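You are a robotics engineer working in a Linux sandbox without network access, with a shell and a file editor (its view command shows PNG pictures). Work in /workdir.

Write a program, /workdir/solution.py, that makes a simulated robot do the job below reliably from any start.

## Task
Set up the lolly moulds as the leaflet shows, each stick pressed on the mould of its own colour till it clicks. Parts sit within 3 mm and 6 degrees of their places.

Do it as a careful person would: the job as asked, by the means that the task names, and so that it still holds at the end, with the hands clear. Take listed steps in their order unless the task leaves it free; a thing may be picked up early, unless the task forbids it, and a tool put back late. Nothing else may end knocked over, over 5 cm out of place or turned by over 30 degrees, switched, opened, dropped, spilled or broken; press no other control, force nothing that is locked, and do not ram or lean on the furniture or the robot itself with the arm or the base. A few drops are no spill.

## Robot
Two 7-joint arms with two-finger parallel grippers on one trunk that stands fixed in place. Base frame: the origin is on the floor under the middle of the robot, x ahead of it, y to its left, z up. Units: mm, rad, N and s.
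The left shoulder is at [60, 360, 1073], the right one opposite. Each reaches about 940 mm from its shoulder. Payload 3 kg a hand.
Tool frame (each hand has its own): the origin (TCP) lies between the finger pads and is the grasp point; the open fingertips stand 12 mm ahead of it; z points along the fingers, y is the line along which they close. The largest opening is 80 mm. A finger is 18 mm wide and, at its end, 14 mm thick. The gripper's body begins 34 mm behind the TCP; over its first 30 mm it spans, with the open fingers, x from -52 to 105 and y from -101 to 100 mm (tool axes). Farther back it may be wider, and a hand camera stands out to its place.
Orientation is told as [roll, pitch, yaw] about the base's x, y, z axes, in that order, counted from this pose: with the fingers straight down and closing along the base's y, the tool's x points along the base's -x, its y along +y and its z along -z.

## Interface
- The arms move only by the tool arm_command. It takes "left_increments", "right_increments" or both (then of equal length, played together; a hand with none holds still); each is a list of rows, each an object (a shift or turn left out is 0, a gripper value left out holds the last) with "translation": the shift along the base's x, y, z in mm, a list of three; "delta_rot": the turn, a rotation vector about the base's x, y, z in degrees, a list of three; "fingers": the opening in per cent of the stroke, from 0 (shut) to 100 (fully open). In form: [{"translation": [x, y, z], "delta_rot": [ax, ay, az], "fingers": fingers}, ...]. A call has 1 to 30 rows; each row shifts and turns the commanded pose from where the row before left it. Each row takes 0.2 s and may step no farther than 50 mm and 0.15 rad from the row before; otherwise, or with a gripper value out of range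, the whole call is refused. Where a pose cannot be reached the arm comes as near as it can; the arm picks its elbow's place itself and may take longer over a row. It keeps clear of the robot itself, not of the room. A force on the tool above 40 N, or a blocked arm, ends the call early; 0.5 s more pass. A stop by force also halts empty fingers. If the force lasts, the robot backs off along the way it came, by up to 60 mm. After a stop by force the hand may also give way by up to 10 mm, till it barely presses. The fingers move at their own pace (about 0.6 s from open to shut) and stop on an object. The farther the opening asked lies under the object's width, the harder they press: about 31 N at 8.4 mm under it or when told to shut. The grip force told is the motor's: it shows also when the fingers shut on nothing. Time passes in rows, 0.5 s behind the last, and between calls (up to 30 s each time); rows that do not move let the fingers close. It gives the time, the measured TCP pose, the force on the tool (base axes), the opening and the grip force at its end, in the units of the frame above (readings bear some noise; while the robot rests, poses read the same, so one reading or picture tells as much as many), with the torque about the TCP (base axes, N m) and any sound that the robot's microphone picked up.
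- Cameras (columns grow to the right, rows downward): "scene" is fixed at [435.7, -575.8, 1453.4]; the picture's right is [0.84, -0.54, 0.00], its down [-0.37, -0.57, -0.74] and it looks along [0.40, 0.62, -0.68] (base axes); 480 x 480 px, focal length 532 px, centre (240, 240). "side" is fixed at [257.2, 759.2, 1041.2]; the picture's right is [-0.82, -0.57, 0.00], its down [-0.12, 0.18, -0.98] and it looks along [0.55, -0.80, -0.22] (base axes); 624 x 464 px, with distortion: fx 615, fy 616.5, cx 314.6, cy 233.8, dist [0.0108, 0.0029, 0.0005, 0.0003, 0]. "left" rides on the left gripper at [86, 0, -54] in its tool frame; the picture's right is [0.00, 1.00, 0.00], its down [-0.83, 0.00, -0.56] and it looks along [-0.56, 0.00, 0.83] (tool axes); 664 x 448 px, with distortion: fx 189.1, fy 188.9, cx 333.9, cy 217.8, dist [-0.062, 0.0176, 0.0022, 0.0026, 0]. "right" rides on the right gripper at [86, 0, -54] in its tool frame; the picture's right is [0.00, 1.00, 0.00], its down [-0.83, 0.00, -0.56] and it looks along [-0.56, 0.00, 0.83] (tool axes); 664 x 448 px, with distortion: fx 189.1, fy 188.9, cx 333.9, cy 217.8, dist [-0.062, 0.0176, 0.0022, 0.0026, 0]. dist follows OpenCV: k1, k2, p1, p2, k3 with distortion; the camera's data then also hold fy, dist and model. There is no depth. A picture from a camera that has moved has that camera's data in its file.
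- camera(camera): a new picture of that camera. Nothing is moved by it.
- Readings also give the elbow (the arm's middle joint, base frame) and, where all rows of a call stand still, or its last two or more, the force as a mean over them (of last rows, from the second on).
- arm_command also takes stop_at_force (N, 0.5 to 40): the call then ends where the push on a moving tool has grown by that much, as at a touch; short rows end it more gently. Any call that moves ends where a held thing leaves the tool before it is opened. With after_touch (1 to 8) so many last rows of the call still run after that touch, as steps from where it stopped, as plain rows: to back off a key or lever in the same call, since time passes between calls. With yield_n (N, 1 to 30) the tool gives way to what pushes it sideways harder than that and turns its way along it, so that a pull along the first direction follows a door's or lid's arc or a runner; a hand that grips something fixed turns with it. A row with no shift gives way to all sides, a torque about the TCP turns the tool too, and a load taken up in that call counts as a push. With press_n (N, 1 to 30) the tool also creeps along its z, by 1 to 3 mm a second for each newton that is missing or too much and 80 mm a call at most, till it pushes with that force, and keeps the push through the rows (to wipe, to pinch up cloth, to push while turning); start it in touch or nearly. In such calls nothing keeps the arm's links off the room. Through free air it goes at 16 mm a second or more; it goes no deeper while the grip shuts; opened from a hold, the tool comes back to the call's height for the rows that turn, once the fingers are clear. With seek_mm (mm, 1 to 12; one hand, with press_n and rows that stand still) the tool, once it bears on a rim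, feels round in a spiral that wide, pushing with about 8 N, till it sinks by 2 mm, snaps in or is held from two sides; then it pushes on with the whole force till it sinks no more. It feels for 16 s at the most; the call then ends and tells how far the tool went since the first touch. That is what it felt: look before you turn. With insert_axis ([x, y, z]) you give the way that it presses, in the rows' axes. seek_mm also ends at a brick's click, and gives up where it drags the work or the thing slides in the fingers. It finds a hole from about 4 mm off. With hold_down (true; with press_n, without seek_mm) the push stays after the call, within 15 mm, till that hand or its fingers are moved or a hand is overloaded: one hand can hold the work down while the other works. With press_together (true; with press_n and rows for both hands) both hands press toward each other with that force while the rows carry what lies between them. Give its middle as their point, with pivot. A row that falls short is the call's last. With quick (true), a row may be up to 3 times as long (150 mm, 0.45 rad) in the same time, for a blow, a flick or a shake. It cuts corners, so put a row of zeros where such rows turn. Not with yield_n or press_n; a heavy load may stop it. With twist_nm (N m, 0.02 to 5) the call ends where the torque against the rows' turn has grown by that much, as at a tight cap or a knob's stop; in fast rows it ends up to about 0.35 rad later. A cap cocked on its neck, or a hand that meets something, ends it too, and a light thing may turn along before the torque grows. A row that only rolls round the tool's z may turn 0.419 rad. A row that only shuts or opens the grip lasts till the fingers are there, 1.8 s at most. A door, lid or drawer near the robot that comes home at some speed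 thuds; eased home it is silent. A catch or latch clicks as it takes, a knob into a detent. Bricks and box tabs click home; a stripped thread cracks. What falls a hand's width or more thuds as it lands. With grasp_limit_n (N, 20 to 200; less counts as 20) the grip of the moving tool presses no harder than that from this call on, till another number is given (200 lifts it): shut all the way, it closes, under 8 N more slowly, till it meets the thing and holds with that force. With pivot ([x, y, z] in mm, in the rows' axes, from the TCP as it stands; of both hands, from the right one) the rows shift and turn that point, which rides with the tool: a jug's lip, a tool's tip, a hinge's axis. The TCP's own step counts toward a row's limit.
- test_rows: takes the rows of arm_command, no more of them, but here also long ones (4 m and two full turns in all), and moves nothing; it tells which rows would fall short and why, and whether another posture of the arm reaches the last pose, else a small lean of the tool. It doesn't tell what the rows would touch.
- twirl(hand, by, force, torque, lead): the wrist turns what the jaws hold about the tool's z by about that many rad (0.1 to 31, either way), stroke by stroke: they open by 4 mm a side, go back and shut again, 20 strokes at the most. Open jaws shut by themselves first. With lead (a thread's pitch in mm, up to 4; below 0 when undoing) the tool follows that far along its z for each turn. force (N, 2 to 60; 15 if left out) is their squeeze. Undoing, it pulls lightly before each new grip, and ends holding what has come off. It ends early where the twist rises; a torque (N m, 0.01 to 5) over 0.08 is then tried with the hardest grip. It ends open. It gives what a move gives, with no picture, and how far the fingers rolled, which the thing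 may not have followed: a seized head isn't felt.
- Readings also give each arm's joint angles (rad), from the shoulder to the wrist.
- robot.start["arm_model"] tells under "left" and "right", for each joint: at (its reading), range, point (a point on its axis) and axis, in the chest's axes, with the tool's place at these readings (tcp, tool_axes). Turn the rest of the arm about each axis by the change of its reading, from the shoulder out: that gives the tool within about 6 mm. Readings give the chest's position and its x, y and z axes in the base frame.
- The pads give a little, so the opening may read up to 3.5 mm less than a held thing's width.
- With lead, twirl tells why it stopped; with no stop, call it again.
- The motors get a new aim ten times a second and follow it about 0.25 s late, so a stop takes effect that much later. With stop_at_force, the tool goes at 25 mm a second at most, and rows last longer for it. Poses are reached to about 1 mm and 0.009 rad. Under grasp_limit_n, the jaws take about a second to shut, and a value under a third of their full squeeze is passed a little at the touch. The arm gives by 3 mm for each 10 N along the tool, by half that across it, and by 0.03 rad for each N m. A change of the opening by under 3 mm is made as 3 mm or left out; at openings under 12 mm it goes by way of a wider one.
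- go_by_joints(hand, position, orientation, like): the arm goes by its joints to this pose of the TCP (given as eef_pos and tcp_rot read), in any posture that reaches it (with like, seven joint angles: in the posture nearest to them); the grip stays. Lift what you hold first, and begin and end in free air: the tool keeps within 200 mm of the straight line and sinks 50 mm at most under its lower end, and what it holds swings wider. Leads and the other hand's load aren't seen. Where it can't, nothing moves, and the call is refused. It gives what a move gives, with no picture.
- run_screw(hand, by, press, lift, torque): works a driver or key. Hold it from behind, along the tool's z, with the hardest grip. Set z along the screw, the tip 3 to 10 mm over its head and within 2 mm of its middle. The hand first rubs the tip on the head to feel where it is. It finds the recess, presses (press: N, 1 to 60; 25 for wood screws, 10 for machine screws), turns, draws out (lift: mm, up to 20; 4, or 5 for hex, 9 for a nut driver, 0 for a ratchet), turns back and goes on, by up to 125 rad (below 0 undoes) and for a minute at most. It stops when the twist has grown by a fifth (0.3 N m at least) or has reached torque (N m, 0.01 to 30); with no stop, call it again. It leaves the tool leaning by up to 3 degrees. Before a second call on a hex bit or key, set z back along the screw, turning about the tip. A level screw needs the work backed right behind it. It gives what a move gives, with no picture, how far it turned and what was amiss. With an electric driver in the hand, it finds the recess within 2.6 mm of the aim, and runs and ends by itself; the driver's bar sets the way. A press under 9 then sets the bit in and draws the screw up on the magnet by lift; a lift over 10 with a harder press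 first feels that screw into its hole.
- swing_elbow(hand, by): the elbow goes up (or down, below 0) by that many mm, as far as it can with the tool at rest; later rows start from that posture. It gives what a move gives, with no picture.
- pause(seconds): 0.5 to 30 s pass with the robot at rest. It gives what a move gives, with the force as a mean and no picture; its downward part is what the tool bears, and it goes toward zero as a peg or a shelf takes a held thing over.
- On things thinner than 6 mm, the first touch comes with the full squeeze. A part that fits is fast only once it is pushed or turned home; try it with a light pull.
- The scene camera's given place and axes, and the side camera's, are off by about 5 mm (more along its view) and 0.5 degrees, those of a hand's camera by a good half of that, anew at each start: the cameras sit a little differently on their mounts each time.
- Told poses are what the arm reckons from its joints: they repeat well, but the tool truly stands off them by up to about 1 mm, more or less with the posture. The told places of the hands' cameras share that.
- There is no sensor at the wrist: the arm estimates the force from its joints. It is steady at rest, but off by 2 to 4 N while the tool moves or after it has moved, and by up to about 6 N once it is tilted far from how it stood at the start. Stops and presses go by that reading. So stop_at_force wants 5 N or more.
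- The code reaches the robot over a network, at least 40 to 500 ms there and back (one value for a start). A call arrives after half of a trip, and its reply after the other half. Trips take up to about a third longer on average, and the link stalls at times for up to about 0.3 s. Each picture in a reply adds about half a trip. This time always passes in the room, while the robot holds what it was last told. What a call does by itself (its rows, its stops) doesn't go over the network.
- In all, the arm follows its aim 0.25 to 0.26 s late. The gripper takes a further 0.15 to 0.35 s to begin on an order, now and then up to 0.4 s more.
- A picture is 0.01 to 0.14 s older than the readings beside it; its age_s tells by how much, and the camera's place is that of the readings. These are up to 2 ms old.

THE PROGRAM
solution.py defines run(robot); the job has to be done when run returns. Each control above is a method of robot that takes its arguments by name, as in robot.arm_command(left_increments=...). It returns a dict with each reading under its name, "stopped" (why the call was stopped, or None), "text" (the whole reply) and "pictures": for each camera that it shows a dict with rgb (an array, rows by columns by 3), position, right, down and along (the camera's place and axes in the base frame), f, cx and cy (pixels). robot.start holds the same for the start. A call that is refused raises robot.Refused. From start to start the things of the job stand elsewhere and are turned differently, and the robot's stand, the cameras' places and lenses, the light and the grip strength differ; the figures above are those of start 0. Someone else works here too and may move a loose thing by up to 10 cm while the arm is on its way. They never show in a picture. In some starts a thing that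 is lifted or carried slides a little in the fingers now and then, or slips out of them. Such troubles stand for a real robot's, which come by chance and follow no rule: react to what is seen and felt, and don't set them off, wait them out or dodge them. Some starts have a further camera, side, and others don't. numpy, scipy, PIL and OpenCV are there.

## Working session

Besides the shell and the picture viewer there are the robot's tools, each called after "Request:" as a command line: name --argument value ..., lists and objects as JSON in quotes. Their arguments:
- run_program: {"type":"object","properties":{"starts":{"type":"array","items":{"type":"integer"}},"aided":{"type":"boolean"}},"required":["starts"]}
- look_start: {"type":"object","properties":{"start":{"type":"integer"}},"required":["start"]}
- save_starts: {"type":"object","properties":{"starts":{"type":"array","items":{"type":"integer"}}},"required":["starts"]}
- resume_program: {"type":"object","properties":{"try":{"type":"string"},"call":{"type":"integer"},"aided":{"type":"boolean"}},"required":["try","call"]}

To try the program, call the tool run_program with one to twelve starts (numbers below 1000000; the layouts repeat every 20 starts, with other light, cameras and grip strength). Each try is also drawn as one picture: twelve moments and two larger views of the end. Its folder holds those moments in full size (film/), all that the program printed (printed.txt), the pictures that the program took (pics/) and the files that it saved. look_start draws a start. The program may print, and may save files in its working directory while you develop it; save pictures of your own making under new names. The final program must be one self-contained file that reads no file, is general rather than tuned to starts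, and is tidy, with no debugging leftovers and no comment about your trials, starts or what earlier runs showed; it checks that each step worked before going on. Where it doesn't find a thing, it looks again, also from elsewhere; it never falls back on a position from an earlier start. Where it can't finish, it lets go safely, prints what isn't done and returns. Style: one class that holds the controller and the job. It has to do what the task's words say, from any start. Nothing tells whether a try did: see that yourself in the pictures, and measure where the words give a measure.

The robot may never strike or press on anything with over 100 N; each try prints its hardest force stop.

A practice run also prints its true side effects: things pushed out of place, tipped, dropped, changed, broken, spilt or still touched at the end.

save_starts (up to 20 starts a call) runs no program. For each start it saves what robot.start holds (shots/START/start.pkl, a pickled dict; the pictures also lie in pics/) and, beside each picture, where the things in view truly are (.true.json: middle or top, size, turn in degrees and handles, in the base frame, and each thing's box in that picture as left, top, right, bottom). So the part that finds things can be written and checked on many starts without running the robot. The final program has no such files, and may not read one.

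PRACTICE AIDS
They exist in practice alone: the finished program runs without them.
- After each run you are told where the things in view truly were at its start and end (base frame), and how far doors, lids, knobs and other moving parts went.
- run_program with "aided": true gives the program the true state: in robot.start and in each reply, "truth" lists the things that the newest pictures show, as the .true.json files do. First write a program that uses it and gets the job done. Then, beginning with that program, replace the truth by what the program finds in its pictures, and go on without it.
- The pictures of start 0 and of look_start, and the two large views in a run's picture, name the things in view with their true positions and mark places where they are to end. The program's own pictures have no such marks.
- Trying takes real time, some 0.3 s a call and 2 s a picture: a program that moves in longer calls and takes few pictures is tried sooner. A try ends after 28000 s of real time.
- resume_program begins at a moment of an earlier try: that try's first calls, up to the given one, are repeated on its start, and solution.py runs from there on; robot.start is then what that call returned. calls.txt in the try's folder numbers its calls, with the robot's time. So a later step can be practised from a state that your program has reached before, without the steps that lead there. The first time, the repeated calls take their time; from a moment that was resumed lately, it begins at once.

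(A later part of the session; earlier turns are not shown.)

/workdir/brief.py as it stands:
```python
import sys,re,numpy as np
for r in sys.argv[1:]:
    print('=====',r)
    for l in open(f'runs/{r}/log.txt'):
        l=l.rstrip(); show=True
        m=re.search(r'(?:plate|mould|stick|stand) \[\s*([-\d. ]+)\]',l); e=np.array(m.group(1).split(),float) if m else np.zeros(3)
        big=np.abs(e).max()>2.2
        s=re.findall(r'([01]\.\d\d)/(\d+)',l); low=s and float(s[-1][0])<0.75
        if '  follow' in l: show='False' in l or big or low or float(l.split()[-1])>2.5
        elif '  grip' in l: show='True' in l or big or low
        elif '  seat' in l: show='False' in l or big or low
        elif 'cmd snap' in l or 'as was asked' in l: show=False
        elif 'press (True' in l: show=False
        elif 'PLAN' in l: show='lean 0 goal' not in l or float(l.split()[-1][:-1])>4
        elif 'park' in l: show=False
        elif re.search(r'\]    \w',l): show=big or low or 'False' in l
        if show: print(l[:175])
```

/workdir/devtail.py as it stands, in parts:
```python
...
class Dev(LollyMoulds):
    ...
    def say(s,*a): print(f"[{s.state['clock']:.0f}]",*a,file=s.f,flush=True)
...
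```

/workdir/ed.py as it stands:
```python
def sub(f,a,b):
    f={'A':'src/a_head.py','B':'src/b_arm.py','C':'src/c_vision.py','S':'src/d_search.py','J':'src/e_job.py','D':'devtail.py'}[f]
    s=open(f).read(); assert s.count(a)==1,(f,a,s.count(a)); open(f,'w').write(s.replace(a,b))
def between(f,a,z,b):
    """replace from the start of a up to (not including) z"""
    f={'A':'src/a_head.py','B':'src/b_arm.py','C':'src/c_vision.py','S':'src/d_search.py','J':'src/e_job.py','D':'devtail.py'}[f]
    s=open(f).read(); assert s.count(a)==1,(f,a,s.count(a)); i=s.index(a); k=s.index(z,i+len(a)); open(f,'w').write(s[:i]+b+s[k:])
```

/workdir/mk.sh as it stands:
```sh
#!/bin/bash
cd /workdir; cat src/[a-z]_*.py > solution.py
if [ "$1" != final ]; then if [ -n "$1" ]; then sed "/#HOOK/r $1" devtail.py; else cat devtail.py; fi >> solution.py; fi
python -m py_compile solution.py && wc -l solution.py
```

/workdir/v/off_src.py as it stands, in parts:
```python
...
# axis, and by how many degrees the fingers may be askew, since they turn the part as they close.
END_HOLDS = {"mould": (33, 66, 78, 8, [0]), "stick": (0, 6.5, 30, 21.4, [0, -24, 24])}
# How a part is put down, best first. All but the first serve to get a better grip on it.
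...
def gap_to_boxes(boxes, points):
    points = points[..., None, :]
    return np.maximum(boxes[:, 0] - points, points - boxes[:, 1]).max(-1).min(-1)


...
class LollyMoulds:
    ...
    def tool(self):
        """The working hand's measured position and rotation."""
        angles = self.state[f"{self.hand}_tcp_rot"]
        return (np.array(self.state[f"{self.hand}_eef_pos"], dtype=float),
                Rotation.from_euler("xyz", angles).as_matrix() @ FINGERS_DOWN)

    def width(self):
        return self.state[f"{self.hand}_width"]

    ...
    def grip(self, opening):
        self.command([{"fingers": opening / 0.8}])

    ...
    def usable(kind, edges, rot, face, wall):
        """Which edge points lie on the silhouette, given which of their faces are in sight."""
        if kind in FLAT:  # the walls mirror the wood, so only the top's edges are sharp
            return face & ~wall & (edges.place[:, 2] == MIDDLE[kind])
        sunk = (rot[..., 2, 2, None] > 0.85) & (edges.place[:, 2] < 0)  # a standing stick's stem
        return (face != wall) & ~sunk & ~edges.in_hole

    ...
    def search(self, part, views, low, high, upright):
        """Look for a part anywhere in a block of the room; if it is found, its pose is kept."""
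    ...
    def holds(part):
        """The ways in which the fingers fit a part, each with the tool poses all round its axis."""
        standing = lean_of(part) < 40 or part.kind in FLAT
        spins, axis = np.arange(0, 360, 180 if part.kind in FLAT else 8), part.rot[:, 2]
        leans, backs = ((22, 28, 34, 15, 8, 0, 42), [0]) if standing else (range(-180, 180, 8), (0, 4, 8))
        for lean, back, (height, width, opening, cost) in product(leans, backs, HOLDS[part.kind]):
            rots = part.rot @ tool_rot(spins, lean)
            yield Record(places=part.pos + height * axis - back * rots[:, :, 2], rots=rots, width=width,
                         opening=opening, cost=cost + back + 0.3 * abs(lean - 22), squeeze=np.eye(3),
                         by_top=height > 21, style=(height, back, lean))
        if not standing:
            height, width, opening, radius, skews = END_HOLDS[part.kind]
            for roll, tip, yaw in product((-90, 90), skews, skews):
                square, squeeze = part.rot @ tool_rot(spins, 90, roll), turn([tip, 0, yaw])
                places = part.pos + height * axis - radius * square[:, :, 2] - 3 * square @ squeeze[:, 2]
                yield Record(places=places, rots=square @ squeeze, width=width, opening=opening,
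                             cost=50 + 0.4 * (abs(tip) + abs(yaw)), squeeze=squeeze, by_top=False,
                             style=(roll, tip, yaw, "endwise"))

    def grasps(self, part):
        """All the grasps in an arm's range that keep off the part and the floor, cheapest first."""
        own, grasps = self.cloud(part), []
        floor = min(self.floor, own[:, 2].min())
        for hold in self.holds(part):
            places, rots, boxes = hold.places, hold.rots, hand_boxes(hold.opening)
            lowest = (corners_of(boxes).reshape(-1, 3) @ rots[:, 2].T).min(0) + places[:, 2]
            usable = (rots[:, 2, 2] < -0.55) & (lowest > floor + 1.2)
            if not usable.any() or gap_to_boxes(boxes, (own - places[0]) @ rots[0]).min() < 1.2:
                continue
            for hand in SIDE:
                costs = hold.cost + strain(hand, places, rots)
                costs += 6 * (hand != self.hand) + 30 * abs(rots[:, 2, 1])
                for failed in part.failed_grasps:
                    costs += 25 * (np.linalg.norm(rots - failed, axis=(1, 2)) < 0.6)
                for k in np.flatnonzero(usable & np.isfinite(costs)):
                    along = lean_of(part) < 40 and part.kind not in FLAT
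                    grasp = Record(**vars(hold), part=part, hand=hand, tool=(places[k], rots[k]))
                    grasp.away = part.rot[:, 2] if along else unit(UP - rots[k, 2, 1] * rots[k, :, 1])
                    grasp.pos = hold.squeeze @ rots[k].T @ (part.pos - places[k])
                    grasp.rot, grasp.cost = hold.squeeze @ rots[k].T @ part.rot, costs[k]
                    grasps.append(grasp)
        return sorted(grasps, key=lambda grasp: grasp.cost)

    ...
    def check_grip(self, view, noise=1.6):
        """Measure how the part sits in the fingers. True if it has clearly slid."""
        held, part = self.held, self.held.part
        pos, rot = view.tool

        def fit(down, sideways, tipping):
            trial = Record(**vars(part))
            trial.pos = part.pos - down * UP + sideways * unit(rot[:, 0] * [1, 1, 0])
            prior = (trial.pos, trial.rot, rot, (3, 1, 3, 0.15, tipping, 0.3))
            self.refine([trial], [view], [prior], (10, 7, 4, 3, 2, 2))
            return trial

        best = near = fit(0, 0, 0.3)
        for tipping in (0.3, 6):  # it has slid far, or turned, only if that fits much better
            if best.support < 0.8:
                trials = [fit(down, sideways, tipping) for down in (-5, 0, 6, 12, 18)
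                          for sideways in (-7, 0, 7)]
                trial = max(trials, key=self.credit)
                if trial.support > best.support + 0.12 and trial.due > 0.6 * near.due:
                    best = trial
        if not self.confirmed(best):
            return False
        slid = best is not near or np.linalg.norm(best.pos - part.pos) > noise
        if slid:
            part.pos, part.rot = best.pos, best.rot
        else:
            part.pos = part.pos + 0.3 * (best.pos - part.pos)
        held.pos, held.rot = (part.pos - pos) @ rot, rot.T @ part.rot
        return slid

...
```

```bash
cd /workdir; cat > e5.py <<'E'
from ed import *
sub('A','"mould": (33, 66, 78, 8, [0]), "stick": (0, 6.5, 30, 21.4, [0, -24, 24])}','"mould": (33, 66, 80, 8, (0, -10, 10)), "stick": (0, 6.5, 28, 21.4, (0, -20, 20, -36, 36))}')
sub('J','''            if not usable.any() or gap_to_boxes(boxes, (own - places[0]) @ rots[0]).min() < 1.2:
''','''            in_hand = (own - places[0]) @ rots[0] @ hold.squeeze.T
            if not usable.any() or gap_to_boxes(boxes, in_hand).min() < 1.2:
''')
sub('J','cost=50 + 0.4 * (abs(tip) + abs(yaw))','cost=50 + 0.6 * (abs(tip) + abs(yaw))')
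E
python e5.py; (OMP_NUM_THREADS=1 timeout 500 python t15.py stick 2 24 "([690,-135],[850,-80])" > v/c1.txt 2>&1 &  OMP_NUM_THREADS=1 timeout 500 python t15.py mould 3 24 "([740,150],[890,190])" > v/c2.txt 2>&1; wait); cat v/c1.txt | grep -v "^--"; echo; grep -A2 "None \[\]" v/c2.txt
```

```text
12 [ 793. -113.] 730 [90, -20, 0, 'endwise'] 13.0 None 1s 0s
8 [ 847. -110.] 730 [-90, 36, 0, 'endwise'] 5.5 None 1s 0s
8 [ 731. -101.] 730 [-90, 0, 0, 'endwise'] 5.8 None 2s 0s
7 [691. -85.] 730 [22, 8, -108] 2.8 None 3s 0s
9 [701. -89.] 730 [-26, 0, 116] 12.7 None 4s 0s
8 [ 759. -102.] 730 [-90, 20, 0, 'endwise'] 11.6 None 2s 0s
12 [699. -93.] 730 [-90, 0, 0, 'endwise'] 7.4 None 3s 0s
12 [ 791. -108.] 730 [-90, 20, -20, 'endwise'] 9.5 None 2s 0s
11 [ 819. -115.] 730 [-90, 36, -36, 'endwise'] 10.7 None 1s 0s
11 [824. -98.] 730 [-90, 36, 20, 'endwise'] 9.8 None 1s 0s
8 [ 766. -104.] 730 [-90, 20, 0, 'endwise'] 12.7 None 2s 0s
10 [697. -96.] 730 [22, 8, -124] 6.5 None 3s 0s
9 [ 785. -105.] 730 [90, -20, 0, 'endwise'] 9.2 None 1s 0s
10 [ 786. -106.] 730 [-90, 20, 0, 'endwise'] 2.8 None 1s 0s
7 [ 746. -115.] 730 [-90, 20, -20, 'endwise'] 9.3 None 2s 0s
9 [ 714. -112.] 730 [-90, 0, 0, 'endwise'] 8.0 None 2s 0s
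10 [ 731. -108.] 730 [-90, 20, 0, 'endwise'] 3.0 None 2s 0s
11 [ 790. -104.] 730 [-90, 36, 0, 'endwise'] 6.7 None 1s 0s
7 [ 769. -111.] 730 [-90, 20, 0, 'endwise'] 6.8 None 2s 0s
12 [ 838. -111.] 730 None None [] 1s 0s
     heading 99.0 n 344 endwise 124 best 1.5 (90, -36, -20, 'endwise') [ 0.09  0.2  -0.98]
     at [ 835. -135.  781.] [ 10. -21. -13.] 1.5
7 [698. -95.] 730 [-26, 8, 124] 7.8 None 4s 0s
10 [693. -84.] 730 [22, 8, 84] 8.6 None 3s 0s
8 [ 834. -102.] 730 [90, -20, 0, 'endwise'] 5.1 None 1s 0s
8 [691. -89.] 730 [-90, 0, 0, 'endwise'] 11.3 None 3s 0s

2 [881. 155.] 730 None None [] 1s 0s
     heading 149.0 n 146 endwise 0 best -5.2 (57, 8, 68) [ 0.38  0.07 -0.92]
     at [832. 133. 752.] [  4. -41.  -9.] -5.2
```

```bash
cd /workdir; ./mk.sh; sed -i "s/elif 'PLAN' in l: show='lean 0 goal' not in l or float(l.split()\[-1\]\[:-1\])>4/elif 'PLAN' in l: show='lean 0 goal' not in l or float(l.split()[-1][:-1])>9/" brief.py
```

```text
1484 solution.py
```

Request:
run_program --starts '[5,6,7,8]' --aided true

```text
start 5: the program ran to its end; ended at 526 s after 374 calls; force stops 0; side effects: none; picture: runs/015_start5/film.png
truly, at the start (base frame, mm): holed lolly plate middle [685.0, 313.0, 744.0], turned -90.0 degrees; red lolly mould middle [867.0, 363.0, 763.0], turned -90.0 degrees; yellow lolly mould middle [867.0, 223.0, 763.0], turned -90.0 degrees; green lolly mould middle [797.0, 363.0, 763.0], turned -90.0 degrees; blue lolly mould middle [867.0, 293.0, 763.0], turned -90.0 degrees; orange lolly mould middle [797.0, 293.0, 763.0], turned -90.0 degrees; purple lolly mould middle [797.0, 223.0, 763.0], turned -90.0 degrees; red lolly stick middle [796.0, -247.0, 775.0], turned -90.0 degrees; yellow lolly stick middle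 [714.0, -319.0, 775.0], turned -90.0 degrees; green lolly stick middle [796.0, -319.0, 775.0], turned -90.0 degrees; blue lolly stick middle [714.0, -175.0, 775.0], turned -90.0 degrees; orange lolly stick middle [796.0, -175.0, 775.0], turned -90.0 degrees; purple lolly stick middle [714.0, -247.0, 775.0], turned -90.0 degrees; lolly board middle [755.0, 43.0, 750.0], turned -90.0 degrees; lolly stand middle [777.0, 33.0, 755.0], turned -90.0 degrees
truly, at the end (base frame, mm): holed lolly plate middle [785.0, 33.0, 780.0], turned -90.0 degrees; red lolly mould middle [748.0, 96.0, 771.0], turned -132.0 degrees; yellow lolly mould middle [749.0, 33.0, 771.0], turned -107.0 degrees; green lolly mould middle [749.0, -30.0, 771.0], turned -94.0 degrees; blue lolly mould middle [822.0, 96.0, 771.0], turned -87.0 degrees; orange lolly mould middle [822.0, 34.0, 771.0], turned -158.0 degrees; purple lolly mould middle [822.0, -30.0, 771.0], turned -151.0 degrees; red lolly stick middle [749.0, 96.0, 800.0], turned -86.0 degrees; yellow lolly stick middle [749.0, 33.0, 801.0], turned -67.0 degrees; green lolly stick middle [749.0, -30.0, 800.0], turned -65.0 degrees; blue lolly stick middle [822.0, 96.0, 801.0], turned -62.0 degrees; orange lolly stick middle [822.0, 34.0, 800.0], turned -61.0 degrees; purple lolly stick middle [822.0, -30.0, 800.0], turned -85.0 degrees
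Done: the plate, six moulds and six sticks are in place.

start 6: the program ran to its end; ended at 495 s after 366 calls; force stops 0; side effects: none; picture: runs/015_start6/film.png
truly, at the start (base frame, mm): holed lolly plate middle [685.0, 313.0, 744.0], turned -90.0 degrees; red lolly mould middle [867.0, 363.0, 763.0], turned -90.0 degrees; yellow lolly mould middle [867.0, 223.0, 763.0], turned -90.0 degrees; green lolly mould middle [797.0, 363.0, 763.0], turned -90.0 degrees; blue lolly mould middle [867.0, 293.0, 763.0], turned -90.0 degrees; orange lolly mould middle [797.0, 293.0, 763.0], turned -90.0 degrees; purple lolly mould middle [797.0, 223.0, 763.0], turned -90.0 degrees; red lolly stick middle [796.0, -247.0, 775.0], turned -90.0 degrees; yellow lolly stick middle [714.0, -319.0, 775.0], turned -90.0 degrees; green lolly stick middle [796.0, -319.0, 775.0], turned -90.0 degrees; blue lolly stick middle [714.0, -175.0, 775.0], turned -90.0 degrees; orange lolly stick middle [796.0, -175.0, 775.0], turned -90.0 degrees; purple lolly stick middle [714.0, -247.0, 775.0], turned -90.0 degrees; lolly board middle [755.0, 43.0, 750.0], turned -90.0 degrees; lolly stand middle [777.0, 33.0, 755.0], turned -90.0 degrees
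truly, at the end (base frame, mm): holed lolly plate middle [785.0, 33.0, 780.0], turned -90.0 degrees; red lolly mould middle [749.0, 96.0, 771.0], turned -133.0 degrees; yellow lolly mould middle [749.0, 33.0, 771.0], turned -112.0 degrees; green lolly mould middle [749.0, -30.0, 771.0], turned -92.0 degrees; blue lolly mould middle [821.0, 96.0, 771.0], turned -87.0 degrees; orange lolly mould middle [821.0, 33.0, 771.0], turned -161.0 degrees; purple lolly mould middle [822.0, -29.0, 771.0], turned -156.0 degrees; red lolly stick middle [749.0, 96.0, 799.0], turned -62.0 degrees; yellow lolly stick middle [749.0, 33.0, 800.0], turned -61.0 degrees; green lolly stick middle [749.0, -30.0, 801.0], turned -66.0 degrees; blue lolly stick middle [821.0, 96.0, 800.0], turned -77.0 degrees; orange lolly stick middle [821.0, 33.0, 801.0], turned -78.0 degrees; purple lolly stick middle [822.0, -29.0, 800.0], turned -82.0 degrees
Done: the plate, six moulds and six sticks are in place.

start 7: the program ran to its end; ended at 468 s after 371 calls; force stops 0; side effects: none; picture: runs/015_start7/film.png
truly, at the start (base frame, mm): holed lolly plate middle [685.0, 313.0, 744.0], turned -90.0 degrees; red lolly mould middle [867.0, 363.0, 763.0], turned -90.0 degrees; yellow lolly mould middle [867.0, 223.0, 763.0], turned -90.0 degrees; green lolly mould middle [797.0, 363.0, 763.0], turned -90.0 degrees; blue lolly mould middle [867.0, 293.0, 763.0], turned -90.0 degrees; orange lolly mould middle [797.0, 293.0, 763.0], turned -90.0 degrees; purple lolly mould middle [797.0, 223.0, 763.0], turned -90.0 degrees; red lolly stick middle [796.0, -247.0, 775.0], turned -90.0 degrees; yellow lolly stick middle [714.0, -319.0, 775.0], turned -90.0 degrees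; green lolly stick middle [796.0, -319.0, 775.0], turned -90.0 degrees; blue lolly stick middle [714.0, -175.0, 775.0], turned -90.0 degrees; orange lolly stick middle [796.0, -175.0, 775.0], turned -90.0 degrees; purple lolly stick middle [714.0, -247.0, 775.0], turned -90.0 degrees
truly, at the end (base frame, mm): holed lolly plate middle [785.0, 33.0, 780.0], turned -90.0 degrees; red lolly mould middle [749.0, 96.0, 771.0], turned -131.0 degrees; yellow lolly mould middle [748.0, 34.0, 771.0], turned -104.0 degrees; green lolly mould middle [749.0, -30.0, 771.0], turned -93.0 degrees; blue lolly mould middle [821.0, 97.0, 771.0], turned -90.0 degrees; orange lolly mould middle [822.0, 33.0, 771.0], turned -160.0 degrees; purple lolly mould middle [821.0, -29.0, 771.0], turned -152.0 degrees; red lolly stick middle [750.0, 96.0, 800.0], turned -85.0 degrees; yellow lolly stick middle [748.0, 34.0, 800.0], turned -61.0 degrees; green lolly stick middle [749.0, -30.0, 800.0], turned -64.0 degrees; blue lolly stick middle [821.0, 97.0, 800.0], turned -73.0 degrees; orange lolly stick middle [822.0, 33.0, 800.0], turned -80.0 degrees; purple lolly stick middle [821.0, -29.0, 800.0], turned -81.0 degrees
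Done: the plate, six moulds and six sticks are in place.

start 8: the program ran to its end; ended at 498 s after 375 calls; force stops 0; side effects: none; picture: runs/015_start8/film.png
truly, at the start (base frame, mm): holed lolly plate middle [685.0, 313.0, 744.0], turned -90.0 degrees; red lolly mould middle [867.0, 363.0, 763.0], turned -90.0 degrees; yellow lolly mould middle [867.0, 223.0, 763.0], turned -90.0 degrees; green lolly mould middle [797.0, 363.0, 763.0], turned -90.0 degrees; blue lolly mould middle [867.0, 293.0, 763.0], turned -90.0 degrees; orange lolly mould middle [797.0, 293.0, 763.0], turned -90.0 degrees; purple lolly mould middle [797.0, 223.0, 763.0], turned -90.0 degrees; red lolly stick middle [796.0, -247.0, 775.0], turned -90.0 degrees; yellow lolly stick middle [714.0, -319.0, 775.0], turned -90.0 degrees; green lolly stick middle [796.0, -319.0, 775.0], turned -90.0 degrees; blue lolly stick middle [714.0, -175.0, 775.0], turned -90.0 degrees; orange lolly stick middle [796.0, -175.0, 775.0], turned -90.0 degrees; purple lolly stick middle [714.0, -247.0, 775.0], turned -90.0 degrees; lolly board middle [755.0, 43.0, 750.0], turned -90.0 degrees; lolly stand middle [777.0, 33.0, 755.0], turned -90.0 degrees
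truly, at the end (base frame, mm): holed lolly plate middle [786.0, 34.0, 780.0], turned -90.0 degrees; red lolly mould middle [750.0, 97.0, 771.0], turned -135.0 degrees; yellow lolly mould middle [750.0, 33.0, 771.0], turned -108.0 degrees; green lolly mould middle [750.0, -29.0, 771.0], turned -94.0 degrees; blue lolly mould middle [821.0, 96.0, 771.0], turned -90.0 degrees; orange lolly mould middle [822.0, 34.0, 771.0], turned -157.0 degrees; purple lolly mould middle [821.0, -30.0, 771.0], turned -157.0 degrees; red lolly stick middle [750.0, 97.0, 800.0], turned -65.0 degrees; yellow lolly stick middle [750.0, 33.0, 800.0], turned -59.0 degrees; green lolly stick middle [750.0, -29.0, 800.0], turned -66.0 degrees; blue lolly stick middle [821.0, 96.0, 801.0], turned -77.0 degrees; orange lolly stick middle [822.0, 34.0, 800.0], turned -77.0 degrees; purple lolly stick middle [821.0, -30.0, 800.0], turned -83.0 degrees
Done: the plate, six moulds and six sticks are in place.
```

```bash
cd /workdir; python brief.py 015_start5 015_start6 015_start7 015_start8 | cut -c1-165
```

```text
===== 015_start5
[104] mounts {'left': ([-2.8, -0.3, -8.0], [0.04, -0.1, -0.01]), 'right': ([-0.3, -0.9, 2.9], [-0.08, -0.04, 0.15])} floor 730.2
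[109] map 16 ['pobgyr']
[111] map 17 ['pobgyr']
[120]   follow 18 True plate [ 1.2 -0.8  0.2] lean 0.0/0 yaw 0.0 s1.00/214 moved 69.9
[128]   follow 21 True plate [ 0.7 -0.7  0.1] lean 0.0/0 yaw 0.0 s0.72/137 moved 0.2
[362]   grip 79 orange stick [-0.7 -0.1  0.4] lean 0.0/0 s0.92/37 True chg 1.9 0.96/24 [-13.3  -0.9  18.8] 34.1 w17.8
[394]   grip 85 blue stick [ 0.5 -0.6 -0. ] lean 0.1/0 s0.97/38 True chg 12.3 0.94/35 [-16.2   1.1  30.5] 28.2 w16.6
[398]   grip 86 blue stick [-0.4 -0.8 -0.7] lean 0.2/0 s0.97/38 True chg 2.0 1.00/28 [-17.6   0.4  31.7] 28.2 w16.6
[491]   grip 108 red stick [-2.7  0.1 -0.7] lean 0.2/0 s0.93/40 True chg 1.7 0.97/30 [-9.8 -0.4 20.6] 21.8 w17.5
[517] SAFE NoneType: None
[525] real 748 pics 114
===== 015_start6
[103] mounts {'left': ([-1.9, -1.2, 0.2], [-0.12, 0.34, -0.4]), 'right': ([-1.7, 2.3, -0.4], [-0.12, -0.03, -0.0])} floor 730.7
[108] map 16 ['pobgyr']
[110] map 17 ['pobgyr']
[158]   grip 29 purple mould [ 1.1 -0.6  1.1] lean 3.3/3 s0.97/79 True chg 5.8 0.92/85 [-24.3   0.7  55.8] 25.0 w36.8
[209]   grip 42 blue mould [ 0.7 -0.4  0.9] lean 0.2/1 s1.00/62 True chg 1.6 0.98/64 [-21.4   0.5  51.8] 21.7 w36.8
[227]   follow 46 False yellow mould [-0.  -0.   0.8] lean 0.0/0 s0.53/68 moved 0.0
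[374]   grip 84 blue stick [ 0.8 -0.2  0.4] lean 0.1/0 s0.97/40 True chg 2.0 1.00/34 [-6.2  0.8 18.7] 22.0 w17.8
[378]   grip 85 blue stick [-0.4  1.  -0.8] lean 0.4/0 s0.97/40 True chg 2.0 0.97/31 [-7.7  0.5 20. ] 22.0 w17.8
[458]   grip 105 red stick [0.3 0.  0.2] lean 0.1/0 s0.98/41 True chg 1.7 0.94/36 [-3.9 -0.4 19.7] 15.0 w17.8
[486] SAFE NoneType: None
[494] real 716 pics 112
===== 015_start7
[101] mounts {'left': ([-0.3, -1.4, 1.0], [0.12, -0.06, 0.16]), 'right': ([2.3, -1.2, 0.0], [-0.01, -0.46, 0.18])} floor 731.0
[106] map 16 ['pobgyr']
[107] map 17 ['pobgyr']
[460] SAFE NoneType: None
[468] real 692 pics 112
===== 015_start8
[101] mounts {'left': ([-2.1, 0.4, -2.9], [-0.16, 0.27, -0.21]), 'right': ([3.6, 2.8, -3.3], [-0.1, -0.05, -0.22])} floor 730.1
[106] map 16 ['pobgyr']
[108] map 17 ['pobgyr']
[178]   grip 35 orange mould [ 0.5 -0.9  0.4] lean 0.1/0 s1.00/90 True chg 1.6 0.98/89 [-25.9   0.7  49.4] 28.0 w37.2
[230]   grip 49 green mould [-0.2 -1.5  0.5] lean 0.2/0 s0.88/80 True chg 1.8 0.89/83 [-21.1   0.7  51.3] 22.1 w37.6
[284]   grip 64 red mould [ 0.5 -1.9  1.6] lean 0.4/1 s0.98/59 True chg 1.7 0.91/91 [-19.3   0.5  52.1] 21.7 w37.6
[342]   grip 79 orange stick [-0.9 -0.   1. ] lean 0.4/0 s0.94/36 True chg 0.4 0.90/20 [-11.8  -0.1  17.2] 34.0 w17.8
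[346]   grip 80 orange stick [-1.2 -0.5  4.5] lean 5.3/0 s0.94/36 True chg 3.5 0.91/22 [-9.9 -0.1 14.3] 39.1 w17.8
[350]   grip 81 orange stick [-0.8 -0.2  3.1] lean 0.1/3 s0.94/36 False chg 0.4 0.96/23 [-10.3  -0.3  14.4] 39.1 w17.8
[410]   follow 94 True green mould [-0.4  0.3  0.9] lean 0.0/0 s0.99/70 moved 2.9
[490] SAFE NoneType: None
[498] real 723 pics 115
```

```bash
cd /workdir; cat > e6.py <<'E'
from ed import *
sub('J','''                if trial.support > best.support + 0.12 and trial.due > 0.6 * near.due:''','''                gain = trial.support - best.support
                if gain > max(0.12, 5 / max(trial.due, 1)) and trial.due > 0.6 * near.due:''')
E
python e6.py; cat > h_drop.py <<'E'
    DROP=None
    def put_in_place(s,pose):
        if s.DROP is None:
            s.drng=np.random.default_rng(int(abs(s.robot.start['left_eef_pos'][0])*10)+1); names=[n for n in s.parts if n!='stand']
            st=s.drng.choice(names[7:],2,replace=False); s.gap=st[0]
            s.DROP=set(s.drng.choice(names[1:7],2,replace=False))|set(st)|({'plate'} if s.drng.random()<.3 else set())
        s.armed=s.held.part.name in s.DROP; s.DROP.discard(s.held.part.name); super().put_in_place(pose)
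    armed=False
    def rows_through(s,poses,step,ts):
        rows=super().rows_through(poses,step,ts)
        if s.armed and s.held and step==40:
            s.armed=False; k=int(s.drng.uniform(.1,1)*len(rows))
            if s.held.part.name==s.gap:
                rows=super().rows_through(poses,10,ts); k=int(np.abs(s.tool()[0][1]+np.cumsum([r['translation'][1] for r in rows])+107).argmin()); rows=rows[:k+1]+[{}]*2; k+=2
            rows=rows[:k+1]; rows[k]={**rows[k],'fingers':min(100,(s.width()+14)/.8)}; s.dropping=True; s.say('DROP',s.held.part.name,k)
        return rows
    dropping=False
    def move(s,*a,**k):
        try: r=super().move(*a,**k)
        except RuntimeError: s.dropping=False; raise
        if s.dropping:
            s.dropping=False; s.robot.pause(seconds=1); s.grip(0)
        return r
E
./mk.sh h_drop.py
```

```text
1508 solution.py
```

Request:
run_program --starts '[9,10,11,12]' --aided true

```text
start 9: the program ran to its end; ended at 1318 s after 785 calls; force stops 0; side effects: none; picture: runs/016_start9/film.png
truly, at the start (base frame, mm): holed lolly plate middle [685.0, 313.0, 744.0], turned -90.0 degrees; red lolly mould middle [867.0, 363.0, 763.0], turned -90.0 degrees; yellow lolly mould middle [867.0, 223.0, 763.0], turned -90.0 degrees; green lolly mould middle [797.0, 363.0, 763.0], turned -90.0 degrees; blue lolly mould middle [867.0, 293.0, 763.0], turned -90.0 degrees; orange lolly mould middle [797.0, 293.0, 763.0], turned -90.0 degrees; purple lolly mould middle [797.0, 223.0, 763.0], turned -90.0 degrees; red lolly stick middle [796.0, -247.0, 775.0], turned -90.0 degrees; yellow lolly stick middle [714.0, -319.0, 775.0], turned -90.0 degrees; green lolly stick middle [796.0, -319.0, 775.0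], turned -90.0 degrees; blue lolly stick middle [714.0, -175.0, 775.0], turned -90.0 degrees; orange lolly stick middle [796.0, -175.0, 775.0], turned -90.0 degrees; purple lolly stick middle [714.0, -247.0, 775.0], turned -90.0 degrees
truly, at the end (base frame, mm): holed lolly plate middle [784.0, 34.0, 780.0], turned -90.0 degrees; red lolly mould middle [749.0, 97.0, 771.0], turned -127.0 degrees; yellow lolly mould middle [749.0, 34.0, 771.0], turned -111.0 degrees; green lolly mould middle [748.0, -30.0, 771.0], turned -96.0 degrees; blue lolly mould middle [821.0, 97.0, 771.0], turned 54.0 degrees; orange lolly mould middle [821.0, 34.0, 771.0], turned -162.0 degrees; purple lolly mould middle [820.0, -30.0, 771.0], turned -157.0 degrees; red lolly stick middle [749.0, 97.0, 801.0], turned -84.0 degrees; yellow lolly stick middle [749.0, 34.0, 800.0], turned -66.0 degrees; green lolly stick middle [748.0, -30.0, 800.0], turned 120.0 degrees; blue lolly stick middle [821.0, 97.0, 800.0], turned -74.0 degrees; orange lolly stick middle [821.0, 34.0, 799.0], turned -64.0 degrees; purple lolly stick middle [753.0, -98.0, 753.0], turned -109.0 degrees
Trouble: the plate left the fingers.
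Trouble: the blue mould left the fingers.
Trouble: the yellow mould left the fingers.
Trouble: the purple stick left the fingers.
Trouble: the green stick left the fingers.
Not done: purple stick

start 10: the program ran to its end; ended at 4781 s after 1907 calls; force stops 0; side effects: none; picture: runs/016_start10/film.png
truly, at the start (base frame, mm): holed lolly plate middle [685.0, 313.0, 744.0], turned -90.0 degrees; red lolly mould middle [867.0, 363.0, 763.0], turned -90.0 degrees; yellow lolly mould middle [867.0, 223.0, 763.0], turned -90.0 degrees; green lolly mould middle [797.0, 363.0, 763.0], turned -90.0 degrees; blue lolly mould middle [867.0, 293.0, 763.0], turned -90.0 degrees; orange lolly mould middle [797.0, 293.0, 763.0], turned -90.0 degrees; purple lolly mould middle [797.0, 223.0, 763.0], turned -90.0 degrees; red lolly stick middle [796.0, -247.0, 775.0], turned -90.0 degrees; yellow lolly stick middle [714.0, -319.0, 775.0], turned -90.0 degrees; green lolly stick middle [796.0, -319.0, 775.0], turned -90.0 degrees; blue lolly stick middle [714.0, -175.0, 775.0], turned -90.0 degrees; orange lolly stick middle [796.0, -175.0, 775.0], turned -90.0 degrees; purple lolly stick middle [714.0, -247.0, 775.0], turned -90.0 degrees; lolly board middle [755.0, 43.0, 750.0], turned -90.0 degrees; lolly stand middle [777.0, 33.0, 755.0], turned -90.0 degrees
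truly, at the end (base frame, mm): holed lolly plate middle [785.0, 34.0, 780.0], turned -90.0 degrees; red lolly mould middle [748.0, 97.0, 771.0], turned -136.0 degrees; yellow lolly mould middle [750.0, 33.0, 771.0], turned 140.0 degrees; green lolly mould middle [750.0, -29.0, 771.0], turned -89.0 degrees; blue lolly mould middle [822.0, 96.0, 771.0], turned -97.0 degrees; orange lolly mould middle [821.0, 34.0, 771.0], turned 58.0 degrees; purple lolly mould middle [822.0, -29.0, 771.0], turned -151.0 degrees; red lolly stick middle [801.0, -179.0, 777.0], turned -104.0 degrees; yellow lolly stick middle [750.0, 33.0, 800.0], turned -62.0 degrees; green lolly stick middle [750.0, -29.0, 801.0], turned 140.0 degrees; blue lolly stick middle [822.0, 96.0, 800.0], turned -69.0 degrees; orange lolly stick middle [821.0, 34.0, 800.0], turned -75.0 degrees; purple lolly stick middle [822.0, -29.0, 800.0], turned 126.0 degrees
Trouble: the orange mould left the fingers.
Trouble: the yellow mould left the fingers.
Trouble: the purple stick left the fingers.
Trouble: the green stick left the fingers.
Trouble: the red stick left the fingers.
Not done: red stick

start 11: the program ran to its end; ended at 981 s after 586 calls; force stops 0; side effects: none; picture: runs/016_start11/film.png
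truly, at the start (base frame, mm): holed lolly plate middle [685.0, 313.0, 744.0], turned -90.0 degrees; red lolly mould middle [867.0, 363.0, 763.0], turned -90.0 degrees; yellow lolly mould middle [867.0, 223.0, 763.0], turned -90.0 degrees; green lolly mould middle [797.0, 363.0, 763.0], turned -90.0 degrees; blue lolly mould middle [867.0, 293.0, 763.0], turned -90.0 degrees; orange lolly mould middle [797.0, 293.0, 763.0], turned -90.0 degrees; purple lolly mould middle [797.0, 223.0, 763.0], turned -90.0 degrees; red lolly stick middle [796.0, -247.0, 775.0], turned -90.0 degrees; yellow lolly stick middle [714.0, -319.0, 775.0], turned -90.0 degrees; green lolly stick middle [796.0, -319.0, 775.0], turned -90.0 degrees; blue lolly stick middle [714.0, -175.0, 775.0], turned -90.0 degrees; orange lolly stick middle [796.0, -175.0, 775.0], turned -90.0 degrees; purple lolly stick middle [714.0, -247.0, 775.0], turned -90.0 degrees; fridge door middle [463.0, 894.0, 933.0], turned to 0.0 degrees (shut 0.0, open 120.0); lolly board middle [755.0, 43.0, 750.0], turned -90.0 degrees; lolly stand middle [777.0, 33.0, 755.0], turned -90.0 degrees
truly, at the end (base frame, mm): holed lolly plate middle [786.0, 35.0, 780.0], turned -90.0 degrees; red lolly mould middle [751.0, 98.0, 771.0], turned -131.0 degrees; yellow lolly mould middle [749.0, 35.0, 771.0], turned -108.0 degrees; green lolly mould middle [750.0, -30.0, 771.0], turned -101.0 degrees; blue lolly mould middle [823.0, 97.0, 771.0], turned -28.0 degrees; orange lolly mould middle [823.0, 34.0, 771.0], turned -161.0 degrees; purple lolly mould middle [822.0, -28.0, 771.0], turned -63.0 degrees; red lolly stick middle [751.0, 98.0, 801.0], turned -84.0 degrees; yellow lolly stick middle [749.0, 35.0, 800.0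], turned -68.0 degrees; green lolly stick middle [750.0, -30.0, 800.0], turned -65.0 degrees; blue lolly stick middle [1031.0, 121.0, 743.0], turned 50.0 degrees; orange lolly stick middle [860.0, -99.0, 753.0], turned -77.0 degrees; purple lolly stick middle [822.0, -28.0, 799.0], turned -71.0 degrees
truly, parts that move: fridge door turns from 0 (shut) to 120 (open) degrees: 0 at the start, 0 to 0 on the way, 0 at the end
Trouble: the plate left the fingers.
Trouble: the purple mould left the fingers.
Trouble: the blue mould left the fingers.
Trouble: the green mould left the fingers.
Trouble: the orange stick left the fingers.
Trouble: the orange stick left the fingers.
Trouble: the blue stick left the fingers.
Not done: orange stick, blue stick

start 12: the program ran to its end; ended at 814 s after 562 calls; force stops 0; side effects: none; picture: runs/016_start12/film.png
truly, at the start (base frame, mm): holed lolly plate middle [685.0, 313.0, 744.0], turned -90.0 degrees; red lolly mould middle [867.0, 363.0, 763.0], turned -90.0 degrees; yellow lolly mould middle [867.0, 223.0, 763.0], turned -90.0 degrees; green lolly mould middle [797.0, 363.0, 763.0], turned -90.0 degrees; blue lolly mould middle [867.0, 293.0, 763.0], turned -90.0 degrees; orange lolly mould middle [797.0, 293.0, 763.0], turned -90.0 degrees; purple lolly mould middle [797.0, 223.0, 763.0], turned -90.0 degrees; red lolly stick middle [796.0, -247.0, 775.0], turned -90.0 degrees; yellow lolly stick middle [714.0, -319.0, 775.0], turned -90.0 degrees; green lolly stick middle [796.0, -319.0, 775.0], turned -90.0 degrees; blue lolly stick middle [714.0, -175.0, 775.0], turned -90.0 degrees; orange lolly stick middle [796.0, -175.0, 775.0], turned -90.0 degrees; purple lolly stick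 middle [714.0, -247.0, 775.0], turned -90.0 degrees; lolly stand middle [777.0, 33.0, 755.0], turned -90.0 degrees; lolly board middle [755.0, 43.0, 750.0], turned -90.0 degrees
truly, at the end (base frame, mm): holed lolly plate middle [785.0, 32.0, 780.0], turned -90.0 degrees; red lolly mould middle [749.0, 95.0, 771.0], turned -165.0 degrees; yellow lolly mould middle [748.0, 32.0, 771.0], turned -116.0 degrees; green lolly mould middle [749.0, -31.0, 771.0], turned -89.0 degrees; blue lolly mould middle [822.0, 95.0, 771.0], turned -89.0 degrees; orange lolly mould middle [821.0, 32.0, 771.0], turned 156.0 degrees; purple lolly mould middle [822.0, -31.0, 771.0], turned -154.0 degrees; red lolly stick middle [749.0, 95.0, 799.0], turned -85.0 degrees; yellow lolly stick middle [748.0, 32.0, 801.0], turned -60.0 degrees; green lolly stick middle [749.0, -31.0, 800.0], turned -83.0 degrees; blue lolly stick middle [822.0, 95.0, 800.0], turned -54.0 degrees; orange lolly stick middle [821.0, 32.0, 800.0], turned -65.0 degrees; purple lolly stick middle [822.0, -31.0, 800.0], turned -81.0 degrees
Trouble: the orange mould left the fingers.
Trouble: the red mould left the fingers.
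Trouble: the orange stick left the fingers.
Trouble: the blue stick left the fingers.
Done: the plate, six moulds and six sticks are in place.
```

```bash
cd /workdir; cat > brief2.py <<'E'
import sys,re
for r in sys.argv[1:]:
    print('=====',r); last=None
    for l in open(f'runs/{r}/log.txt'):
        if re.search(r'DROP|SAFE|study|WAY|NOT F|real|ASIDE',l) or ('PLAN' in l and 'lean 0 goal' not in l) or ('seat' in l and 'False' in l):
            l=re.sub(r" lost: \[\]|RuntimeError: |['\[\],]",'',l.rstrip()); l=re.sub(r' +',' ',l)
            print(l[:150])
E
python brief2.py 016_start9 016_start11; python brief2.py 016_start10 | head -45
```

```text
===== 016_start9
120 DROP plate 8
128 SAFE the plate left the fingers
162 study 27 True plate -0.3 1.6 0. lean 24.6/25 yaw 0.0 s1.00/644
162 PLAN plate 681. 28. 758. lean 25 goal left 23 0 22 open 66 roll -151 tilt 47 0.6s
249 DROP blue mould 5
254 SAFE the blue mould left the fingers
286 study 58 True blue mould -0.8 1. -0.4 lean 85.2/85 s0.85/231
286 PLAN blue mould 806. 133. 785. lean 85 goal left 57 8 36 open 52 roll 25 tilt 49 3.9s
351 DROP yellow mould 0
355 SAFE the yellow mould left the fingers
388 study 82 True yellow mould -1.3 0.5 0.4 lean 0.0/0 s0.92/266
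454 DROP purple stick 17
461 SAFE the purple stick left the fingers
494 study 107 True purple stick 1.2 0.6 0.7 lean 115.9/115 s0.95/237
494 PLAN purple stick 732. -100. 752. lean 116 goal right 90 0 0 endwise open 28 roll -49 tilt 30 4.7s
537 study 115 True purple stick 1.2 0.8 1.1 lean 115.6/115 s0.95/234
537 PLAN purple stick 732. -99. 752. lean 116 goal right 90 0 0 endwise open 28 roll -47 tilt 27 6.2s
582 study 124 True purple stick 1.1 0.7 1.3 lean 115.8/115 s0.94/239
582 PLAN purple stick 732. -99. 752. lean 116 goal right 90 0 0 endwise open 28 roll -48 tilt 29 4.9s
625 study 132 True purple stick 1.3 0.8 1.3 lean 115.9/115 s0.92/237
625 PLAN purple stick 732. -99. 752. lean 116 goal right 90 0 0 endwise open 28 roll -48 tilt 29 5.1s
669 study 141 True purple stick 1.2 0.8 0.9 lean 115.6/115 s0.94/237
669 PLAN purple stick 732. -99. 752. lean 116 goal right 90 0 0 endwise open 28 roll -49 tilt 30 4.9s
715 study 150 True purple stick 1.3 0.8 0.9 lean 115.4/115 s0.97/229
715 PLAN purple stick 732. -99. 752. lean 115 goal right 90 0 0 endwise open 28 roll -48 tilt 28 5.1s
759 study 159 True purple stick 1.2 0.8 1.1 lean 115.7/115 s0.93/240
759 PLAN purple stick 732. -99. 752. lean 116 goal right 90 0 0 endwise open 28 roll -47 tilt 28 4.8s
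803 study 168 True purple stick 1.3 0.8 1. lean 116.0/115 s0.92/240
803 PLAN purple stick 732. -99. 752. lean 116 goal right 90 0 0 endwise open 28 roll -48 tilt 28 4.8s
848 study 177 True purple stick 1.3 1. 0.8 lean 115.9/115 s0.94/235
848 PLAN purple stick 732. -99. 752. lean 116 goal right 90 0 0 endwise open 28 roll -49 tilt 30 5.1s
891 study 185 True purple stick 1.1 0.7 1. lean 115.5/115 s0.92/235
891 PLAN purple stick 732. -100. 752. lean 116 goal right 90 0 0 endwise open 28 roll -47 tilt 27 5.3s
935 study 194 True purple stick 1.3 0.7 0.9 lean 115.7/115 s0.95/237
935 PLAN purple stick 732. -99. 752. lean 116 goal right 90 0 0 endwise open 28 roll -47 tilt 28 4.9s
980 study 203 True purple stick 1. 0.9 1.4 lean 115.9/115 s0.92/232
980 PLAN purple stick 732. -99. 752. lean 116 goal right 90 0 0 endwise open 28 roll -48 tilt 28 5.5s
1026 study 212 True purple stick 1.2 0.7 1. lean 116.0/115 s0.94/238
1106 DROP green stick 6
1112 SAFE the green stick left the fingers
1145 study 237 True green stick 0.4 0.5 0.8 lean 115.6/115 s0.84/236 lost: purple stick
1179 study 243 True purple stick 1.2 0.3 0.9 lean 114.9/115 s0.92/223
1179 PLAN green stick 693. -109. 752. lean 116 goal right 22 8 -68 open 34 roll -133 tilt 48 6.0s
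1198 ASIDE 743. -34. 851. 44. -52. 0. -15.
1227 study 251 True green stick 1.2 0.5 0.9 lean 0.0/1 s1.00/103
1308 SAFE NoneType: None
1318 real 1538 pics 274
===== 016_start11
132 SAFE the plate left the fingers
166 study 27 True plate 0.4 0.1 0.5 lean 22.7/23 yaw 0.2 s0.99/650
166 PLAN plate 673. 168. 757. lean 23 goal left 23 0 22 open 66 roll -162 tilt 45 0.7s
209 DROP purple mould 2
215 SAFE the purple mould left the fingers
248 study 44 True purple mould 0.1 0.6 -0.2 lean 85.3/85 s0.88/241
248 PLAN purple mould 786. 238. 744. lean 85 goal left 57 8 52 open 52 roll -1 tilt 33 1.5s
320 DROP blue mould 1
326 SAFE the blue mould left the fingers
360 study 68 True blue mould 0.6 0.9 0.5 lean 0.0/0 s0.99/267
408 SAFE the green mould left the fingers
442 study 85 True green mould 0.4 0.2 0.6 lean 0.0/0 s0.94/282
565 SAFE the orange stick left the fingers
600 study 122 True orange stick 0.1 -0.5 1.1 lean 0.0/0 s0.97/133
618 DROP orange stick 14
625 SAFE the orange stick left the fingers
660 study 132 True orange stick -0.2 -0. 0.9 lean 116.5/115 s0.90/206
660 PLAN orange stick 864. -98. 752. lean 117 NONE 0.8s
683 DROP blue stick 3
689 SAFE the blue stick left the fingers
725 study 142 True blue stick 0.1 0.1 1.3 lean 116.0/115 s1.00/214
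725 PLAN orange stick 864. -97. 752. lean 117 NONE 0.8s
725 PLAN blue stick 685. -89. 752. lean 116 goal right -26 0 108 open 18 roll -151 tilt 8 10.9s
749 ASIDE 669. 153. 762. 13. -3. 0. 20.
780 study 150 True blue stick 0.2 0.1 -0.5 lean 115.5/115 s0.98/239 lost: orange mould
816 study 156 True orange mould 0.7 1.3 0.8 lean 0.0/0 s0.98/201
816 PLAN orange stick 864. -97. 752. lean 116 NONE 0.7s
816 PLAN blue stick 645. 149. 750. lean 116 goal left 22 8 92 open 34 roll 38 tilt 24 9.1s
833 ASIDE 830. 92. 852. 11. -78. 0. -158.
860 study 164 True blue stick -210.8 -24.7 49.9 lean 22.2/115 s0.61/57
860 PLAN orange stick 864. -96. 752. lean 116 NONE 0.8s
860 PLAN blue stick 821. 98. 797. lean 22 NONE 1.1s
860 WAY orange stick 0.3s
860 WAY blue stick 0.2s
899 PLAN orange stick 864. -96. 752. lean 116 NONE 0.8s
899 PLAN blue stick 821. 98. 797. lean 22 NONE 1.1s
899 WAY orange stick 0.3s
899 WAY blue stick 0.3s
928 PLAN orange stick 864. -96. 752. lean 116 NONE 0.9s
928 PLAN blue stick 821. 98. 797. lean 22 NONE 1.2s
928 WAY orange stick 0.3s
928 WAY blue stick 0.3s
958 PLAN orange stick 864. -97. 752. lean 116 NONE 0.8s
958 PLAN blue stick 821. 98. 797. lean 22 NONE 1.2s
958 WAY orange stick 0.3s
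958 WAY blue stick 0.3s
972 SAFE NoneType: None
981 real 1234 pics 189
===== 016_start10
197 DROP orange mould 4
204 SAFE the orange mould left the fingers
242 study 41 True orange mould -0.6 0.2 -0.3 lean 85.2/85 s0.89/243
242 PLAN orange mould 788. 208. 744. lean 85 goal left 57 8 52 open 52 roll 7 tilt 33 1.9s
349 DROP yellow mould 2
355 SAFE the yellow mould left the fingers
391 study 72 True yellow mould -0.3 -0. 0. lean 84.8/85 s0.96/205
391 PLAN yellow mould 819. 177. 744. lean 85 goal left 57 8 52 open 52 roll -74 tilt 33 1.8s
408 ASIDE 813. 250. 792. -2. -52. 0. -174.
433 study 80 True yellow mould -0.4 -0. 0.7 lean 0.0/0 s0.91/268
514 DROP purple stick 17
522 SAFE the purple stick left the fingers
559 study 104 True purple stick 0.3 0.8 0.3 lean 115.5/115 s0.87/239
559 PLAN purple stick 726. -105. 751. lean 115 goal right 90 0 0 endwise open 28 roll -35 tilt 26 5.7s
610 study 113 True purple stick 0.1 0.6 0.5 lean 115.5/115 s0.85/241
610 PLAN purple stick 725. -105. 751. lean 115 goal right 90 0 0 endwise open 28 roll -34 tilt 26 5.5s
662 study 122 True purple stick 0.2 0.8 0.5 lean 115.5/115 s0.88/236
698 PLAN purple stick 725. -105. 751. lean 115 goal left -90 0 0 endwise open 28 roll -87 tilt 27 5.0s
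714 ASIDE 639. 203. 769. -31. -27. 0. -72.
741 study 137 True purple stick -0. 0.1 -0.8 lean 114.8/115 s0.96/240
741 PLAN purple stick 645. 191. 750. lean 115 goal left 22 8 84 open 34 roll 24 tilt 31 7.7s
756 PLAN purple stick 652. 191. 750. lean 115 goal left 22 8 84 open 34 roll 24 tilt 31 6.6s
763 PLAN purple stick 647. 191. 750. lean 114 goal left 22 8 84 open 34 roll 22 tilt 30 6.9s
777 ASIDE 826. -37. 855. 4. -72. 0. -156.
807 study 149 True purple stick 0.7 -0.2 0.3 lean 14.3/14 s1.00/113
815 PLAN purple stick 830. -34. 824. lean 14 goal right 22 0 34 open 34 roll -150 tilt 21 6.6s
924 DROP green stick 6
931 SAFE the green stick left the fingers
968 study 178 True green stick 0.2 0.7 0.5 lean 39.7/40 s0.89/158
968 PLAN green stick 746. -106. 764. lean 40 goal right 22 0 0 open 34 roll 110 tilt 40 2.5s
1055 SAFE the red stick left the fingers
1092 study 202 True red stick 0.1 0.2 -0.1 lean 65.3/66 s0.71/207
1132 study 208 True red stick 0.2 0.5 -0.4 lean 64.8/66 s0.69/198
1174 study 214 True red stick 0.1 0.4 -0.4 lean 64.9/66 s0.69/199
1277 study 229 True red stick 0.1 0.4 -0.1 lean 64.6/66 s0.72/209
1277 PLAN red stick 798. -175. 779. lean 65 goal right 22 8 60 open 34 roll 61 tilt 5 7.7s
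1328 study 237 True red stick 0.1 0.7 -0.7 lean 63.5/66 s0.70/203
1368 study 243 True red stick 0.1 0.5 -0.4 lean 64.3/66 s0.70/200
1408 study 249 True red stick 0.1 0.8 -1.1 lean 63.4/66 s0.71/199
1447 study 255 True red stick 0.1 0.5 -0.3 lean 64.5/66 s0.72/205
1447 PLAN red stick 798. -175. 779. lean 65 goal right 22 8 60 open 34 roll 59 tilt 5 6.9s
1498 study 263 True red stick 0.3 0.3 -0.4 lean 64.8/66 s0.69/197
1538 study 269 True red stick 0.2 0.2 -0.1 lean 65.1/66 s0.70/195
1578 study 275 True red stick 0.2 0.3 -0.2 lean 64.6/66 s0.70/203
```

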